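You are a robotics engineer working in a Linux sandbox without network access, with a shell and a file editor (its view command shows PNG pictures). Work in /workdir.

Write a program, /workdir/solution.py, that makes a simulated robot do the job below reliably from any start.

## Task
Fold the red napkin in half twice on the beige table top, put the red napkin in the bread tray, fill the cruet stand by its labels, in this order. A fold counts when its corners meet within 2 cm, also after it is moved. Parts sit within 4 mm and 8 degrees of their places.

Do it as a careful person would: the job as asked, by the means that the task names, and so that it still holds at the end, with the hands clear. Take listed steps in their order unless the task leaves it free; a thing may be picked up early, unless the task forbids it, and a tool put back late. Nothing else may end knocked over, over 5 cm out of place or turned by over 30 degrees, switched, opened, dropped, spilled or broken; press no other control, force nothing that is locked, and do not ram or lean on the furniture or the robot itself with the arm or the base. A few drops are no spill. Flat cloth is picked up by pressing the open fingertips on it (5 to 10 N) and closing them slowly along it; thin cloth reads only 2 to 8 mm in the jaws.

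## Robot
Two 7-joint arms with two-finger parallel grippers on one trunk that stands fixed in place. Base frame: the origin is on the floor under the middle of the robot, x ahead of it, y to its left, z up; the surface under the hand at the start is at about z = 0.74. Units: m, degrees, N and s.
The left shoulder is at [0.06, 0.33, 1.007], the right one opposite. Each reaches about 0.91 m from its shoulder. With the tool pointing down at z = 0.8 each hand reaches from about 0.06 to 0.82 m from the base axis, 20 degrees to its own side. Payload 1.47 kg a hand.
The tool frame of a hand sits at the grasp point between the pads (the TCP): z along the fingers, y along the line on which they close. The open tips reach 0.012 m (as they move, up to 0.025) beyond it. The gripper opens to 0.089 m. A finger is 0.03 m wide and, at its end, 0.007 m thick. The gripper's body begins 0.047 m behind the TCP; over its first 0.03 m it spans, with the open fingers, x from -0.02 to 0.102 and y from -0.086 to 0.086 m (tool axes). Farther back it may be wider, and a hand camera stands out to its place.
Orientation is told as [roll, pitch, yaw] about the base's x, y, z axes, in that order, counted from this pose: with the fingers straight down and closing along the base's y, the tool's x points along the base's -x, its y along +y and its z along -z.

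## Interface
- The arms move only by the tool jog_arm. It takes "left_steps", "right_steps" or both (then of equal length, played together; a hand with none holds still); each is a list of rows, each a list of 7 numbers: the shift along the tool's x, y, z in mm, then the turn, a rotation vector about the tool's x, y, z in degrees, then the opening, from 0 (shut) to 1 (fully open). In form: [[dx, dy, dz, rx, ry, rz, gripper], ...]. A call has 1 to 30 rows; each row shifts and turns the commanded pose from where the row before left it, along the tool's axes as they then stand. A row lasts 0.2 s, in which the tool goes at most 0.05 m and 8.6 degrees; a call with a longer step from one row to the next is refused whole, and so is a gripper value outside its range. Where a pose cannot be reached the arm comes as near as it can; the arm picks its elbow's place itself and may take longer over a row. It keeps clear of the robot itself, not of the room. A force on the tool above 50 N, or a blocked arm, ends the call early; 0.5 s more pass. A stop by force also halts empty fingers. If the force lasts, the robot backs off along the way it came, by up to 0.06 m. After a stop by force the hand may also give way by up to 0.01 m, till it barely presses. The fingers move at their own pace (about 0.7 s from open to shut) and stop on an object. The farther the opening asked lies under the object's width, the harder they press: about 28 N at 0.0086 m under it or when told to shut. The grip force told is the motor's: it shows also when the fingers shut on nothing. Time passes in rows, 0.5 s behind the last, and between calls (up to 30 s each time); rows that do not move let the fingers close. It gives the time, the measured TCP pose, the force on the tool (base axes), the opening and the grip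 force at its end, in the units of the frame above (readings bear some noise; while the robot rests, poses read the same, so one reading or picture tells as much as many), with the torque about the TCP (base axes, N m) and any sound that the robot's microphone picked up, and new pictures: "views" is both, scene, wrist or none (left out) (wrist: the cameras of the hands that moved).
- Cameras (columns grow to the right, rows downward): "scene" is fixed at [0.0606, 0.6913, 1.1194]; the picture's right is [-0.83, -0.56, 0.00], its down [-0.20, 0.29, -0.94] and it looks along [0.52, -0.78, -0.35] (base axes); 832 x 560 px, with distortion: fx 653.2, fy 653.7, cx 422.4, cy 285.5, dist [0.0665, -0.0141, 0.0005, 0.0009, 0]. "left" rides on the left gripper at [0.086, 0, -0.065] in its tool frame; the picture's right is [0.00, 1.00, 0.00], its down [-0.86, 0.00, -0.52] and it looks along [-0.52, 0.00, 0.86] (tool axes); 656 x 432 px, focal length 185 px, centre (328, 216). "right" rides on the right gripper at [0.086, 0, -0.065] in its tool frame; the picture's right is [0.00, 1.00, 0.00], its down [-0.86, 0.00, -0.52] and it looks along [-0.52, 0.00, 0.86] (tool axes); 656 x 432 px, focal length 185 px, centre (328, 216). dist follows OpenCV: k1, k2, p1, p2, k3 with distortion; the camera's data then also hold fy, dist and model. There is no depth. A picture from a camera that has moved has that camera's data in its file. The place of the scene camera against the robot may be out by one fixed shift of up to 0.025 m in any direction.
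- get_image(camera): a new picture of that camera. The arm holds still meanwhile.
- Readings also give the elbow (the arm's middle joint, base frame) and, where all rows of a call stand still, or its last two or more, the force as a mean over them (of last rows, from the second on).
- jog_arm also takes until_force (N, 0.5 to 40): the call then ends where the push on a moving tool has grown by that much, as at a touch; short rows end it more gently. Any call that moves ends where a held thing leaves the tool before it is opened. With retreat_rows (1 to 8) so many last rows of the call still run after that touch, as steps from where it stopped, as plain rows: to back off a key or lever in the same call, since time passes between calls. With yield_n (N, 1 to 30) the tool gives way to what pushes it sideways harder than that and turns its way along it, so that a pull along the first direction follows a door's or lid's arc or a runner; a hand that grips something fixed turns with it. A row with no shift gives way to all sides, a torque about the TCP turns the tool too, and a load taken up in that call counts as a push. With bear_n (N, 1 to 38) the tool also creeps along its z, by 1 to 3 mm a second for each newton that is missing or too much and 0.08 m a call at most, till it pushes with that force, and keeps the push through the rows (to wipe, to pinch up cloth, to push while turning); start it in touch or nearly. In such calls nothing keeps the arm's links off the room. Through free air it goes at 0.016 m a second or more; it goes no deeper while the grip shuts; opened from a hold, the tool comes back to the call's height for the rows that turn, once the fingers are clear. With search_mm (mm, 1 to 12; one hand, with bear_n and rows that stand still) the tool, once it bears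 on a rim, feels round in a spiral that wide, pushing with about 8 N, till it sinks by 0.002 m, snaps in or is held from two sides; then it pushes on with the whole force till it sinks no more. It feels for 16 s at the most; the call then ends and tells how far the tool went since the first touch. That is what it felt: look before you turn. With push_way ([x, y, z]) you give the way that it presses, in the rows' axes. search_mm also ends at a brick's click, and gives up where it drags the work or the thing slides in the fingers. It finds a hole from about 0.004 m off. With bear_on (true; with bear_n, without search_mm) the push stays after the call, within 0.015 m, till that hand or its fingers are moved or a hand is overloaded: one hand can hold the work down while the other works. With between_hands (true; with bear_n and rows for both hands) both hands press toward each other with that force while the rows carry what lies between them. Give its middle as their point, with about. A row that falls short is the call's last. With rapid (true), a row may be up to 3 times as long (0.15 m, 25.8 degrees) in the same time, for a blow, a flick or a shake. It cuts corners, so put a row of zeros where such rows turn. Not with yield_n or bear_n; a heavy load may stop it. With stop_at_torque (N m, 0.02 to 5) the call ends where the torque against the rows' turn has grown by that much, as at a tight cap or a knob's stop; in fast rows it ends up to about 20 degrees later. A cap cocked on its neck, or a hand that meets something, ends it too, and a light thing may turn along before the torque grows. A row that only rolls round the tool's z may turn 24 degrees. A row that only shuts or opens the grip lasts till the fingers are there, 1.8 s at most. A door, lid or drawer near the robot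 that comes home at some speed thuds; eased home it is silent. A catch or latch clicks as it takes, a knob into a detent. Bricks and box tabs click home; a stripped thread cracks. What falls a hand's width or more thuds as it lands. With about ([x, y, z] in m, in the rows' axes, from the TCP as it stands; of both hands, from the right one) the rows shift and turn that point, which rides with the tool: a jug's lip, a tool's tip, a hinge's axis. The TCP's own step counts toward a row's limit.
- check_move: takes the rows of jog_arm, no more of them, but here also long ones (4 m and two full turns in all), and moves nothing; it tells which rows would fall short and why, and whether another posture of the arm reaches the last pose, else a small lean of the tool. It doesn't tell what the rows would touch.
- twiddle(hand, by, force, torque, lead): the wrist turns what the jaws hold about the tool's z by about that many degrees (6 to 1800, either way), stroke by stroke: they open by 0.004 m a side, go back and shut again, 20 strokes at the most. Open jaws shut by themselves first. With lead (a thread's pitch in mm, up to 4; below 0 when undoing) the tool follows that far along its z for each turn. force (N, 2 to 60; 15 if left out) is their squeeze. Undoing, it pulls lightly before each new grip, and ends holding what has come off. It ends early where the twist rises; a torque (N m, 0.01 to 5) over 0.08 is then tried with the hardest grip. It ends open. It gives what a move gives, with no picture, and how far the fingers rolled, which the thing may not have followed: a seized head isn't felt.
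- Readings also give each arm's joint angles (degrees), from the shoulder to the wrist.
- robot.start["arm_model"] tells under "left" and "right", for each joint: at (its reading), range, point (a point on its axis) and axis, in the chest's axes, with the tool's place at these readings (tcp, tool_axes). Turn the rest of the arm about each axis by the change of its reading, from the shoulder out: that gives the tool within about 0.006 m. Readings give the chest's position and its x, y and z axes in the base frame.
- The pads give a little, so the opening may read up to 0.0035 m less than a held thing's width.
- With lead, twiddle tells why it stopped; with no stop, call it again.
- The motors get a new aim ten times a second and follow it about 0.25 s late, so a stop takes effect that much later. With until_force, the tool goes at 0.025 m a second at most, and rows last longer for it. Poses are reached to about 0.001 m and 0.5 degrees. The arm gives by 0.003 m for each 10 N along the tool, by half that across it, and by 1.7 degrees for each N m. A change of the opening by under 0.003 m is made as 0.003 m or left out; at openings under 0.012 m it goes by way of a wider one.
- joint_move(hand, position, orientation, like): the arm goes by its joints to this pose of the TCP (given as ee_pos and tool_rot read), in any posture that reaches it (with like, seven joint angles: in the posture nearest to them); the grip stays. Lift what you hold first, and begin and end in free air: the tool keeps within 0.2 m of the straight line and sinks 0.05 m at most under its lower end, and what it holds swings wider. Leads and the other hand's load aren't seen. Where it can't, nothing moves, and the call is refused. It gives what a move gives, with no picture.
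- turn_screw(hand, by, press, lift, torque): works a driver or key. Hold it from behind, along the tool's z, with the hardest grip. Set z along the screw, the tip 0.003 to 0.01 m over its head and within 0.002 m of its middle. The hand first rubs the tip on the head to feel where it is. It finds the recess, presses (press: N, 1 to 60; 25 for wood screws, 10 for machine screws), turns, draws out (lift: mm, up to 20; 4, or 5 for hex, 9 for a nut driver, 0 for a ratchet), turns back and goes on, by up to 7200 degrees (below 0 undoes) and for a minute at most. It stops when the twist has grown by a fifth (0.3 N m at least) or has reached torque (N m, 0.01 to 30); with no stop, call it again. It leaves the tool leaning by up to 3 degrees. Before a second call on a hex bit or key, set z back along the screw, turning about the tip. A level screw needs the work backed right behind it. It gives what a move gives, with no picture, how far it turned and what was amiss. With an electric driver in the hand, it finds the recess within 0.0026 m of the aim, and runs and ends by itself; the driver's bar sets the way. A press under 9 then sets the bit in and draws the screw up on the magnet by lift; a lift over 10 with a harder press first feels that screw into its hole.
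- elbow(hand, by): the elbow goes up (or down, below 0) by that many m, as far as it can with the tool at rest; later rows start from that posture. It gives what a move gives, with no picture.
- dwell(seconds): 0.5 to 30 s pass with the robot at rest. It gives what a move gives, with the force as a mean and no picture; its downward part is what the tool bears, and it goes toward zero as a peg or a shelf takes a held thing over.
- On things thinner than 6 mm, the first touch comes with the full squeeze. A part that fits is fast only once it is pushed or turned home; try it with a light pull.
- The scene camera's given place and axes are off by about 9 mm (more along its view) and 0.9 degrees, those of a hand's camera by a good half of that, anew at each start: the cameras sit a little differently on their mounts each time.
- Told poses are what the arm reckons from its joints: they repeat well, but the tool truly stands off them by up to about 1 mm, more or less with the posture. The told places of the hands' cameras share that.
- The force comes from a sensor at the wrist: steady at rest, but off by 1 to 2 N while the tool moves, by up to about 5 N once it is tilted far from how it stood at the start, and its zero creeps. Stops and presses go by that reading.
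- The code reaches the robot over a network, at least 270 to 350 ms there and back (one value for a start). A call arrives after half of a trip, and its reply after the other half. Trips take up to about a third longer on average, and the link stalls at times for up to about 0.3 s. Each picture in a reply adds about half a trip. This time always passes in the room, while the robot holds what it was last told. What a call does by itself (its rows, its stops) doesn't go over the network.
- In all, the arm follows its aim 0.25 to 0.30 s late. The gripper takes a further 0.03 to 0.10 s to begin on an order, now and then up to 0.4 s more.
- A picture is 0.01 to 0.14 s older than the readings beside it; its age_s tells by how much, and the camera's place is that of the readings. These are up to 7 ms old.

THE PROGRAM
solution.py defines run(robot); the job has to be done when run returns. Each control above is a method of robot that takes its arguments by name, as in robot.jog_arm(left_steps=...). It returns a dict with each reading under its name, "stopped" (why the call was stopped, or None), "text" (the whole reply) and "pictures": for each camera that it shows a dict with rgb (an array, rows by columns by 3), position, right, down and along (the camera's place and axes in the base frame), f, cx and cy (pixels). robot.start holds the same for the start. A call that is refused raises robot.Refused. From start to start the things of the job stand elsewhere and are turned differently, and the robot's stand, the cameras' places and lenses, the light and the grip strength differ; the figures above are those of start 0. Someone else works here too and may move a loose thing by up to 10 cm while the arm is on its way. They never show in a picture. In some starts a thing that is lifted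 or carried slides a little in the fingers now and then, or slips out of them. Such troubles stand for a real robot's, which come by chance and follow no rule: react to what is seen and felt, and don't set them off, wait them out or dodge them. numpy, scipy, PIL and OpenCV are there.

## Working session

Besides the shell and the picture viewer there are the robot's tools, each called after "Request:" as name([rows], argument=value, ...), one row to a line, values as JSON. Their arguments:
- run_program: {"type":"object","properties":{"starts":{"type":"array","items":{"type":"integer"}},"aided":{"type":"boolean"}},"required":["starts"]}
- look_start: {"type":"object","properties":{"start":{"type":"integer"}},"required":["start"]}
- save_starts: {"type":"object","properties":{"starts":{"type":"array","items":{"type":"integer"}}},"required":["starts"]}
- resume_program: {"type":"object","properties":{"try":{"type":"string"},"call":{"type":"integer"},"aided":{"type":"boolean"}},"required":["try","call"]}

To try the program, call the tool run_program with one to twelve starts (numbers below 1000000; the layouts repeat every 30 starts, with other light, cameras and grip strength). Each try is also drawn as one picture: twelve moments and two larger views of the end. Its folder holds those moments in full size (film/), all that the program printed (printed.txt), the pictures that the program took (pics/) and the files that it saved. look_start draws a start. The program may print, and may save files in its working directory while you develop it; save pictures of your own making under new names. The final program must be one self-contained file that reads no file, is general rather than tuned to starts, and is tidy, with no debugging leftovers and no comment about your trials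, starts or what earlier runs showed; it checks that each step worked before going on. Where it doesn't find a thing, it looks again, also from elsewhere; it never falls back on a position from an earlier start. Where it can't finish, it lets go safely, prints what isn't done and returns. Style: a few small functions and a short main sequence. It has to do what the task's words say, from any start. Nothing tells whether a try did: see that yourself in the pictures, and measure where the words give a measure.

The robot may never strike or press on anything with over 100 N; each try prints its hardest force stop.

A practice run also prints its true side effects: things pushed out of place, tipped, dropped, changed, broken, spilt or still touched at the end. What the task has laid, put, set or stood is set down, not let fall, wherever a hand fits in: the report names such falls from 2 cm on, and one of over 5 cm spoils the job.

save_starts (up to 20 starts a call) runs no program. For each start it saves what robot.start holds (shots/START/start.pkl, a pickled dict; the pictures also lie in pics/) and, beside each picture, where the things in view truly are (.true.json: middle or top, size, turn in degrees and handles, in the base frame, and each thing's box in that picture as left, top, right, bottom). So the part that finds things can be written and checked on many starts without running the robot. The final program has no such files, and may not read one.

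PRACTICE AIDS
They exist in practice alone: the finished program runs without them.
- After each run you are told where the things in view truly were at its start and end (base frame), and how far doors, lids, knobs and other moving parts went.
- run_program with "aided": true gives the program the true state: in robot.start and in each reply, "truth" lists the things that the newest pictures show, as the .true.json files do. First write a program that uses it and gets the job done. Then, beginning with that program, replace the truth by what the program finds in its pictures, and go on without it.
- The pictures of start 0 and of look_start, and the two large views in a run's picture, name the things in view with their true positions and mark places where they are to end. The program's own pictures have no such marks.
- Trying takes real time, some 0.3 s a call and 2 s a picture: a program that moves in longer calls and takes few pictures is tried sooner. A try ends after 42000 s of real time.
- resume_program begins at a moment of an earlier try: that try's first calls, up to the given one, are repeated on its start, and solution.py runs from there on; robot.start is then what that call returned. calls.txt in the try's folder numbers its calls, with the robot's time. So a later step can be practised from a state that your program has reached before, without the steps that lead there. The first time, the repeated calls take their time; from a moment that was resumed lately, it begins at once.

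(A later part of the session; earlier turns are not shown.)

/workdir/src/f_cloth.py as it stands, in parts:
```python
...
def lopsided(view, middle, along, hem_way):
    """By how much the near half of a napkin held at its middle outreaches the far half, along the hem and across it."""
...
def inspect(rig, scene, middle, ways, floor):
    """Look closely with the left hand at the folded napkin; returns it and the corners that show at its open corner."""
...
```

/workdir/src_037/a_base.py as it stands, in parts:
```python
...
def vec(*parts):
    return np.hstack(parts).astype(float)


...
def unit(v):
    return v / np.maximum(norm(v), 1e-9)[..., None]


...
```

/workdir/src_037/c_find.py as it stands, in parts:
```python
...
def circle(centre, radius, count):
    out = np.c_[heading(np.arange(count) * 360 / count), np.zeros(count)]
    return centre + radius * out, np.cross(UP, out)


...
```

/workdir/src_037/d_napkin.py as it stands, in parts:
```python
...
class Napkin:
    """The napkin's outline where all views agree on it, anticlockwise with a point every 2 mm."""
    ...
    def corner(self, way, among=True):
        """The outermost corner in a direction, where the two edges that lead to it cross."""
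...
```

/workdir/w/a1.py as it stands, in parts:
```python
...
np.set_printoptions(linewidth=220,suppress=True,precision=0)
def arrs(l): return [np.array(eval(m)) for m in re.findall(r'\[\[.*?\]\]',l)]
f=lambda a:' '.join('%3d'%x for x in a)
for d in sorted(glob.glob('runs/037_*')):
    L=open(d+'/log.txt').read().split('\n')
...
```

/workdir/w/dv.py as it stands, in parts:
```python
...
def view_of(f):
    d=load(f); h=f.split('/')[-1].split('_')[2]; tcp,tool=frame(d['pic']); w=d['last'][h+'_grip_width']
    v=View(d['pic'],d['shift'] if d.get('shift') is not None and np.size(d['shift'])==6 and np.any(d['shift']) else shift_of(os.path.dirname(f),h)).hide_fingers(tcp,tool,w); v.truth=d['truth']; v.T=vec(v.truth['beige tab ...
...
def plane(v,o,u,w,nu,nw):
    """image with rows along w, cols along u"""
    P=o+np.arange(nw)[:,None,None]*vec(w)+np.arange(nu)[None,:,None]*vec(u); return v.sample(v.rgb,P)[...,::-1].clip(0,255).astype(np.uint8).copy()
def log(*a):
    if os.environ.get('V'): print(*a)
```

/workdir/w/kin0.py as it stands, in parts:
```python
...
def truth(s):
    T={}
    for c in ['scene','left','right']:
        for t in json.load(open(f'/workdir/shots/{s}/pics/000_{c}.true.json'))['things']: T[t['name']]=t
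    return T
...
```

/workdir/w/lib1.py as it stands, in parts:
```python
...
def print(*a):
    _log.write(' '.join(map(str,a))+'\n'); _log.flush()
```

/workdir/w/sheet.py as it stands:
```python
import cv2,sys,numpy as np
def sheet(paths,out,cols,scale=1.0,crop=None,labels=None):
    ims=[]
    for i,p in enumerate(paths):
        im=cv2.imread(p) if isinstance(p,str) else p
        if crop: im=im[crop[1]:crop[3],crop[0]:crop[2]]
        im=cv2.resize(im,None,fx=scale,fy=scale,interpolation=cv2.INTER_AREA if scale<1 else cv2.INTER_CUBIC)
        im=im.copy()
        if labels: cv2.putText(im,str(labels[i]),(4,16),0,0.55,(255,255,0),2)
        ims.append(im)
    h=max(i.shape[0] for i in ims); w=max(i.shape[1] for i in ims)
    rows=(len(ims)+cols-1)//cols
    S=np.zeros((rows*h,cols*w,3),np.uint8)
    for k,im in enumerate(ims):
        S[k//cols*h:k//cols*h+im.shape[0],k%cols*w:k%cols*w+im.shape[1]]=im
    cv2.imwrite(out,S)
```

```bash
cd /workdir && cat w/dv.py; cat w/q1.py; ls runs/037_start832 | tr '\n' ' '; grep -h -A1 "^HEMGAP" runs/036_*/log.txt | head -8 | cut -c1-170
```

```text
import sys,glob,pickle,re,time;sys.path.insert(0,'/workdir/w')
import os
SRC=[f for f in sorted(glob.glob('/workdir/src/[a-h]_*.py'))]
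exec(''.join(open(f).read() for f in SRC))
from sheet import sheet
np.set_printoptions(precision=3,suppress=True,linewidth=200)
NM=dict(salt='salt cellar',pepper='pepper pot',oil='oil cruet',vinegar='vinegar cruet',herbs='herb shaker')
C0=np.array([.086,0,-.065]); _a=np.radians(31.1); A0=np.array([[0,1,0],[-np.cos(_a),0,-np.sin(_a)],[-np.sin(_a),0,np.cos(_a)]]).T
def load(f): return pickle.load(open(f,'rb'))
def runs(pat): return sorted(glob.glob('/workdir/runs/'+pat),key=lambda r:[int(x) for x in re.findall(r'\d+',r)])
def frame(pic):
    v=View(pic); tool=v.axes@A0.T; return v.position-tool@C0,tool
def shift_of(run,h):
    f=f'{run}/mount_{h}.npy'
    if not os.path.exists(f):
        pics=[d['pic'] for d in map(load,sorted(glob.glob(f'{run}/shot_*_{h}_*.pkl'))[:12]) if d['last'][h+'_grip_width']>.088][:6]
        np.save(f,calibrate(pics,*frame(pics[-1])))
    return np.load(f)
def view_of(f):
    d=load(f); h=f.split('/')[-1].split('_')[2]; tcp,tool=frame(d['pic']); w=d['last'][h+'_grip_width']
    v=View(d['pic'],d['shift'] if d.get('shift') is not None and np.size(d['shift'])==6 and np.any(d['shift']) else shift_of(os.path.dirname(f),h)).hide_fingers(tcp,tool,w); v.truth=d['truth']; v.T=vec(v.truth['beige table top']['top'][:2]); 'survey' in f and v.balance(v.T); v.last=d['last']; v.hand=h; v.tcp=tcp; v.tool=tool; v.name=f.split('start')[-1].replace('/shot','')[:-4]; return v
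def views(run,pat): return [view_of(f) for f in sorted(glob.glob(f'{run}/shot_{pat}.pkl'))]
def plane(v,o,u,w,nu,nw):
    """image with rows along w, cols along u"""
    P=o+np.arange(nw)[:,None,None]*vec(w)+np.arange(nu)[None,:,None]*vec(u); return v.sample(v.rgb,P)[...,::-1].clip(0,255).astype(np.uint8).copy()
def log(*a):
    if os.environ.get('V'): print(*a)
exec(open('w/dv.py').read())
import sys
ims=[];lab=[]
crop=[int(x) for x in sys.argv[3].split(',')] if sys.argv[3]!='-' else None
for pat in sys.argv[4:]:
  for f in sorted(glob.glob('runs/'+pat)):
    im=pickle.load(open(f,'rb'))['pic']['rgb'][...,::-1]; ims.append(im); lab.append(f.split('start')[1].replace('shot_','')[:-4])
sheet(ims,'w/a.jpg',int(sys.argv[1]),float(sys.argv[2]),crop=crop,labels=lab)
calls.txt film film.png log.txt pics printed.txt shot_002_left_cal.pkl shot_003_left_cal.pkl shot_007_right_cal.pkl shot_011_left_survey7.pkl shot_012_right_survey7.pkl shot_014_left_survey7.pkl shot_015_right_survey7.pkl shot_017_left_survey7.pkl shot_018_right_survey7.pkl shot_023_left_herbs-low.pkl shot_031_left_herbs-done.pkl shot_036_right_pepper-low.pkl shot_044_right_pepper-done.pkl shot_048_left_look0.pkl shot_049_right_look0.pkl shot_057_left_look1.pkl shot_058_right_look1.pkl shot_070_left_look2.pkl shot_071_right_look2.pkl shot_082_left_look3.pkl shot_083_right_look3.pkl shot_094_left_look4.pkl shot_095_right_look4.pkl shot_104_left_look5.pkl shot_105_right_look5.pkl shot_116_left_look6.pkl shot_117_right_look6.pkl shot_126_left_look7.pkl shot_127_right_look7.pkl shot_136_left_look8.pkl shot_137_right_look8.pkl shot_144_left_half.pkl shot_145_right_half.pkl shot_147_left_laid0.02.pkl shot_148_right_laid0.02.pkl shot_150_left_laid0.01.pkl shot_151_right_laid0.01.pkl shot_159_left_look9.pkl shot_160_right_look9.pkl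 shot_171_left_look10.pkl shot_172_right_look10.pkl shot_174_left_hover.pkl shot_178_left_pinched.pkl shot_180_left_mid.pkl shot_182_scene_hang.pkl shot_184_left_layA.pkl shot_197_left_inspect.pkl shot_206_left_inspect.pkl shot_211_left_look11.pkl shot_212_right_look11.pkl shot_221_left_look12.pkl shot_222_right_look12.pkl shot_231_left_look13.pkl shot_232_right_look13.pkl shot_241_left_look14.pkl shot_242_right_look14.pkl shot_249_left_half.pkl shot_250_right_half.pkl shot_252_left_laid0.02.pkl shot_253_right_laid0.02.pkl shot_255_left_laid0.01.pkl shot_256_right_laid0.01.pkl shot_264_left_look15.pkl shot_265_right_look15.pkl shot_275_left_look16.pkl shot_276_right_look16.pkl shot_278_left_hover.pkl shot_282_left_pinched.pkl shot_284_left_mid.pkl shot_286_scene_hang.pkl shot_289_left_layA.pkl shot_301_left_inspect.pkl shot_310_left_inspect.pkl shot_317_left_slid.pkl shot_321_left_swept.pkl shot_327_left_inspect.pkl shot_338_left_inspect.pkl shot_342_left_inspect.pkl shot_353_left_look17.pkl shot_354_right_look17.pkl shot_365_left_look18.pkl shot_366_right_look18.pkl shot_375_left_look19.pkl shot_376_right_look19.pkl shot_380_left_look20.pkl shot_381_right_look20.pkl shot_385_left_look21.pkl shot_386_right_look21.pkl shot_393_left_look22.pkl shot_394_right_look22.pkl shot_401_left_half.pkl shot_402_right_half.pkl shot_404_left_laid0.02.pkl shot_405_right_laid0.02.pkl shot_407_left_laid0.01.pkl shot_408_right_laid0.01.pkl shot_416_left_look23.pkl shot_417_right_look23.pkl shot_419_left_hover.pkl shot_423_left_pinched.pkl shot_425_left_mid.pkl shot_427_scene_hang.pkl shot_429_left_layA.pkl shot_441_left_inspect.pkl shot_446_left_look24.pkl shot_447_right_look24.pkl shot_456_left_look25.pkl shot_457_right_look25.pkl shot_466_left_look26.pkl shot_467_right_look26.pkl shot_476_left_look27.pkl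 shot_477_right_look27.pkl shot_481_left_look28.pkl shot_482_right_look28.pkl shot_488_left_look29.pkl shot_489_right_look29.pkl shot_498_left_look30.pkl shot_499_right_look30.pkl shot_506_left_half.pkl shot_507_right_half.pkl shot_509_left_laid0.02.pkl shot_510_right_laid0.02.pkl shot_512_left_laid0.01.pkl shot_513_right_laid0.01.pkl shot_521_left_look31.pkl shot_522_right_look31.pkl shot_532_left_look32.pkl shot_533_right_look32.pkl shot_535_left_hover.pkl shot_539_left_pinched.pkl shot_541_left_mid.pkl shot_543_scene_hang.pkl shot_546_left_layA.pkl shot_558_left_inspect.pkl shot_567_left_inspect.pkl shot_574_left_slid.pkl shot_578_left_swept.pkl shot_584_left_inspect.pkl shot_595_left_inspect.pkl solution.py HEMGAP left 8 [[-2.0, -3.0], [-7.0, 2.0], [0.0, 0.0]]
ST hem 332 [[680.0, 105.0, 749.0], [674.0, 111.0, 741.0], [376.0, 102.0, 741.0], [348.0, 113.0, 757.0]]
HEMGAP right 8 [[8.0, -3.0], [7.0, -1.0], [0.0, 0.0]]
ST hem 332 [[-680.0, 105.0, 749.0], [-674.0, 111.0, 741.0], [-376.0, 102.0, 741.0], [-348.0, 113.0, 757.0]]
--
HEMGAP left 5 [[4.0, -2.0], [3.0, -1.0], [0.0, 0.0]]
ST hem 337 [[678.0, 153.0, 743.0], [683.0, 154.0, 742.0], [356.0, 163.0, 743.0], [347.0, 154.0, 747.0]]
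HEMGAP right 2 [[-1.0, -1.0], [-2.0, 0.0], [0.0, 0.0]]
```

```bash
cd /workdir && python3 w/q1.py 3 1 - '037_start832/shot_5[34][0-9]_left_[hpml]*[rdA].pkl' '037_start832/shot_558*' '037_start832/shot_543*' && cat > w/a2.py <<'E'
exec(open('w/dv.py').read())
def arrs(l): return [np.array(eval(m)) for m in re.findall(r'\[\[.*?\]\]',l)]
f=lambda a:' '.join('%3d'%round(x) for x in a)
R=[]
for d in sorted(glob.glob('runs/037_*')):
    L=open(d+'/log.txt').read().split('\n'); hov=sorted(glob.glob(d+'/shot_*hover.pkl')); k=-1
    for i,l in enumerate(L):
        if not l.startswith('MID'): continue
        k+=1
        poses=eval(l[l.index('{'):]); hem=l.split()[1]
        c,Q=arrs(next(m for m in L[i:] if m.startswith('ST pre')))
        ends=arrs(l)[0]; hw=unit(ends[1]-ends[0]); al=np.array([hw[1],-hw[0]]); al*=np.sign(al[0])
        nxt=[]
        for m in L[i+1:]:
            if m.startswith('MID') or m.startswith('ROUND'): break
            nxt.append(m)
        lop=[m for m in nxt if m.startswith('LOPS')]
        if not lop: continue
        h=arrs(next(m for m in nxt if m.startswith('ST hang')))[0]
        v=view_of(hov[k]); lo=1000*lopsided(v,ends.mean(0),al,hw)
        n=Napkin([v],ends.mean(0)); cs=1000*(np.array([n.corner(hw+s*al) for s in(1,-1)])-ends[1])@np.array([al,hw]).T
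        e=1000*ends[1]@np.array([al,hw]).T
        hs=h[2:,1].mean()-h[:2,1].mean()
        print(d[-3:],hem[0],'true T',f((c[[0,3],:2]-e).ravel()),'B',f((c[[1,2],:2]-e).ravel()),'| corner',f(cs.ravel()),'| hover',f(lo),'mid',lop[0][9:].ljust(8),'hs',f([hs]))
        R.append((hs,lo[1],cs[1,1]-cs[0,1],float(lop[0].split()[2]),c[2:,1].mean()-c[:2,1].mean(),c[2,1]-c[1,1]))
R=np.array(R); R=R[abs(R[:,0])<60]; print(np.corrcoef(R.T)[0],R[:,0].std(),[(R[:,0]-R[:,j]).std() for j in range(1,6)],[(R[:,0]-R[:,j]).mean() for j in range(1,6)])
E
python3 w/a2.py
```

```text
810 l true T 157   2 -166   5 B 161  -2 -147  -6 | corner 123  16 -172  -2 | hover  36 -12 mid 25 -15   hs -16
810 l true T 163   4 -161  -1 B 166  -7 -161   1 | corner 172  -2 -179 -17 | hover  -8  -1 mid 7 -12    hs  -2
811 l true T 154   8 -152   3 B 165   5 -163   5 | corner 165   5 -163   2 | hover   1  -1 mid -3 2     hs  10
811 l true T 150   7 -169   0 B 168   3 -156   4 | corner 160   5 -165   1 | hover   9  -4 mid 1 -1     hs  -8
811 r true T 165   2 -159   6 B 163   4 -166   4 | corner 163   4 -163   3 | hover   1   1 mid -6 4     hs   9
812 r true T 157  -4 -166   2 B 156  -1 -162   5 | corner 166  -6 -159   4 | hover   0  10 mid 5 16     hs  16
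815 l true T 166  -5 -162   6 B 160  -6 -163   8 | corner 160  -3 -160   6 | hover   1   9 mid -7 4     hs   2
815 r true T 163  -5 -165  -5 B 166  -3 -163  -1 | corner 164  -6 -177 -15 | hover  10  -7 mid -10 1    hs  -4
815 r true T 151   8 -154  -2 B 147   5 -148  10 | corner 177  -8 -142   8 | hover -27  14 mid -3 -10   hs -18
821 r true T 155   9 -168   0 B 164  -2 -152  -7 | corner 169  -1 -164  -3 | hover  -2  -2 mid 4 -7     hs -14
821 r true T 163   0 -163   4 B 159   1 -165   3 | corner 163  -1 -168   1 | hover   6   3 mid 1 1      hs   0
821 l true T 162   2 -161   8 B 162  -5 -165   7 | corner 136  13 -167   5 | hover  24  -7 mid 12 -9    hs -80
823 r true T 156  -3 -169   1 B 163   3 -162   0 | corner 163   2 -170  -4 | hover   7  -5 mid 2 -6     hs  -6
825 r true T 168 -10 -165  -2 B 163  -2 -162  -1 | corner 162  -4 -170   0 | hover  13  -1 mid 8 -2     hs  -4
825 l true T 169   3 -160   7 B 164   2 -164   7 | corner 151  11 -163   8 | hover   6   1 mid 0 5      hs  12
827 r true T 163 -18 -170   6 B 160  -9 -169   5 | corner 182 -23 -170   5 | hover -10  20 mid 3 22     hs  26
827 l true T 165   0 -167   5 B 161   5 -167   6 | corner 163   4 -165   3 | hover   0   2 mid -1 -4    hs   2
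827 l true T 156   4 -166  -9 B 150  -3 -168  -7 | corner 160 -12 -166 -10 | hover  40 -26 mid 14 -26   hs -16
832 l true T 168 -20 -163   8 B 151 -11 -170   3 | corner 171 -31 -166   4 | hover  24   8 mid 7 30     hs  30
832 l true T 158  -4 -163   8 B 161  -2 -165   8 | corner 161  -1 -163   3 | hover   5   6 mid -12 24   hs  36
832 l true T 167  -9 -168   2 B 160  -2 -171   5 | corner 167   0 -161   1 | hover   0   1 mid 5 8      hs  -6
832 l true T 167  -2 -162  -1 B 165  -2 -169   1 | corner 168   0 -168  -3 | hover  -3   3 mid 6 -7     hs   6
836 l true T 170  -1 -157   4 B 168  -4 -163   3 | corner 169  -3 -165   2 | hover  -2   5 mid 7 -2     hs   4
839 r true T 163 -27 -161 -28 B 147 -13 -157  -6 | corner 150 -19 -157 -14 | hover  27  -4 mid 22 11    hs  17
839 r true T 165   1 -163   0 B 161   4 -164  -1 | corner 171  -8 -164  -2 | hover  -4   5 mid -10 16   hs   8
[1.    0.52  0.535 0.868 0.711 0.614] 14.175181264763033 [np.float64(12.188621743248905), np.float64(12.557571176766103), np.float64(7.044871065770709), np.float64(10.428305997247215), np.float64(11.576661747767455)] [np.float64(2.5), np.float64(0.9420535732440344), np.float64(1.375), np.float64(0.10416666666666667), np.float64(-0.041666666666666664)]
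```

View /workdir/w/a.jpg

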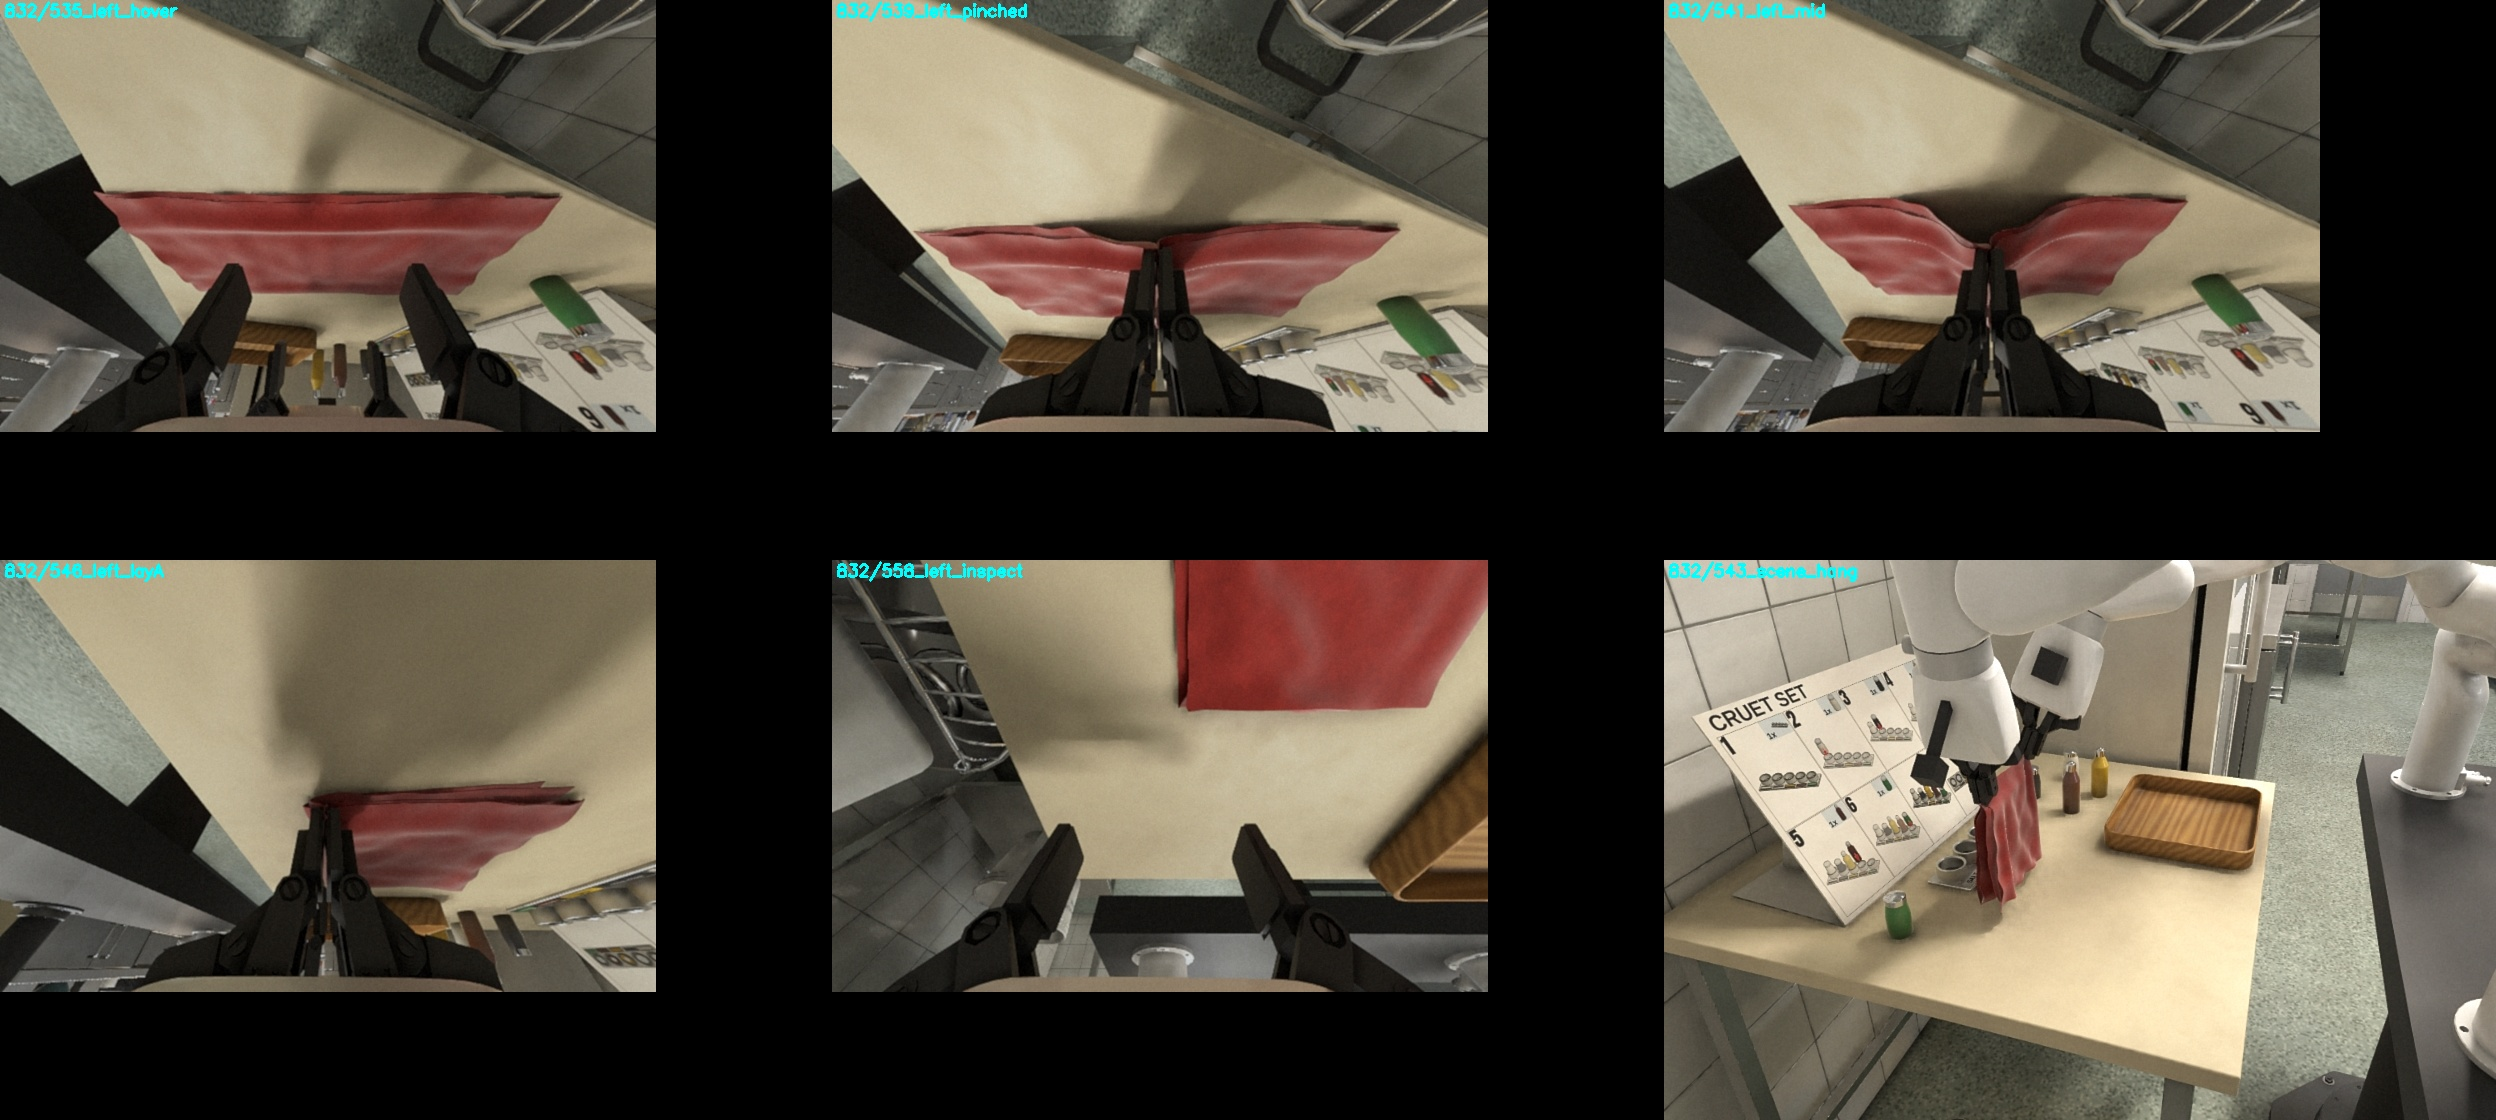

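```bash
cd /workdir && cat > w/a3.py <<'E'
exec(open('w/dv.py').read())
def arrs(l): return [np.array(eval(m)) for m in re.findall(r'\[\[.*?\]\]',l)]
def items(run,tags=('seen','tray')):
  for d in sorted(glob.glob(f'runs/{run}_*')):
    L=open(d+'/log.txt').read().split('\n'); P=sorted(glob.glob(d+'/shot_*inspect.pkl'),key=lambda f:int(f.split('shot_')[1].split('_')[0])); k=-1; prev=''
    for i,l in enumerate(L):
        if l.startswith('GAP'):
            k+=1; tag=L[i+1].split()[1]; c=arrs(L[i+1])[0]
            v=view_of(P[k]); C=np.array(v.truth['red napkin']['own_corners'])
            lab=eval([m for m in L[:i] if m.startswith('LAB')][-1][4:]); C=C[lab]
            A=np.r_[C[:,:2],np.array(v.truth['red napkin']['corners'])[:,:2]]; B=np.r_[c[:,:2],arrs(L[i+1])[1][:,:2]]/1000
            u,_,w=np.linalg.svd(np.linalg.lstsq(A,B,rcond=None)[0]); ways=(u@w).T
            first=not L[i-1].startswith('ST ironB') and not L[i-1].startswith('ST tA3')
            yield dict(v=v,C=C,ways=ways,tag=tag,first=first,seen=int(l.split()[1]),true=int(L[i+1].split()[2]),name=v.name[:7])
if __name__=='__main__':
  ims=[];lab=[]
  for it in items(sys.argv[1]):
    if not it['first'] or it['tag']!=sys.argv[2] or it['true']>70: continue
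    v,C,W=it['v'],it['C'],it['ways']; z=.743+.004*(it['tag']=='tray'); o=(C[:,:2]@W.T).max(0)@W+.02*W.sum(0); px=.0004
    im=plane(v,vec(o,z),vec(-px*W[0],0),vec(-px*W[1],0),300,300)
    im=(255*(im/255.)**.8).astype(np.uint8)
    for c,col in zip(C,[(255,255,255),(0,255,255),(0,255,0),(255,128,0)]):
        p=v.position+(c-v.position)*(z-v.position[2])/(c[2]-v.position[2]); q=((o-p[:2])@W.T/px).astype(int); cv2.circle(im,tuple(map(int,q)),5,col,1)
    ims.append(im); lab.append(f"{it['name']} t{it['true']} s{it['seen']}")
  sheet(ims,'w/a.jpg',6,1,labels=lab)
E
python3 w/a3.py 037 seen; cp w/a.jpg w/b.jpg; python3 w/a3.py 037 tray
```

```text
(no output)
```

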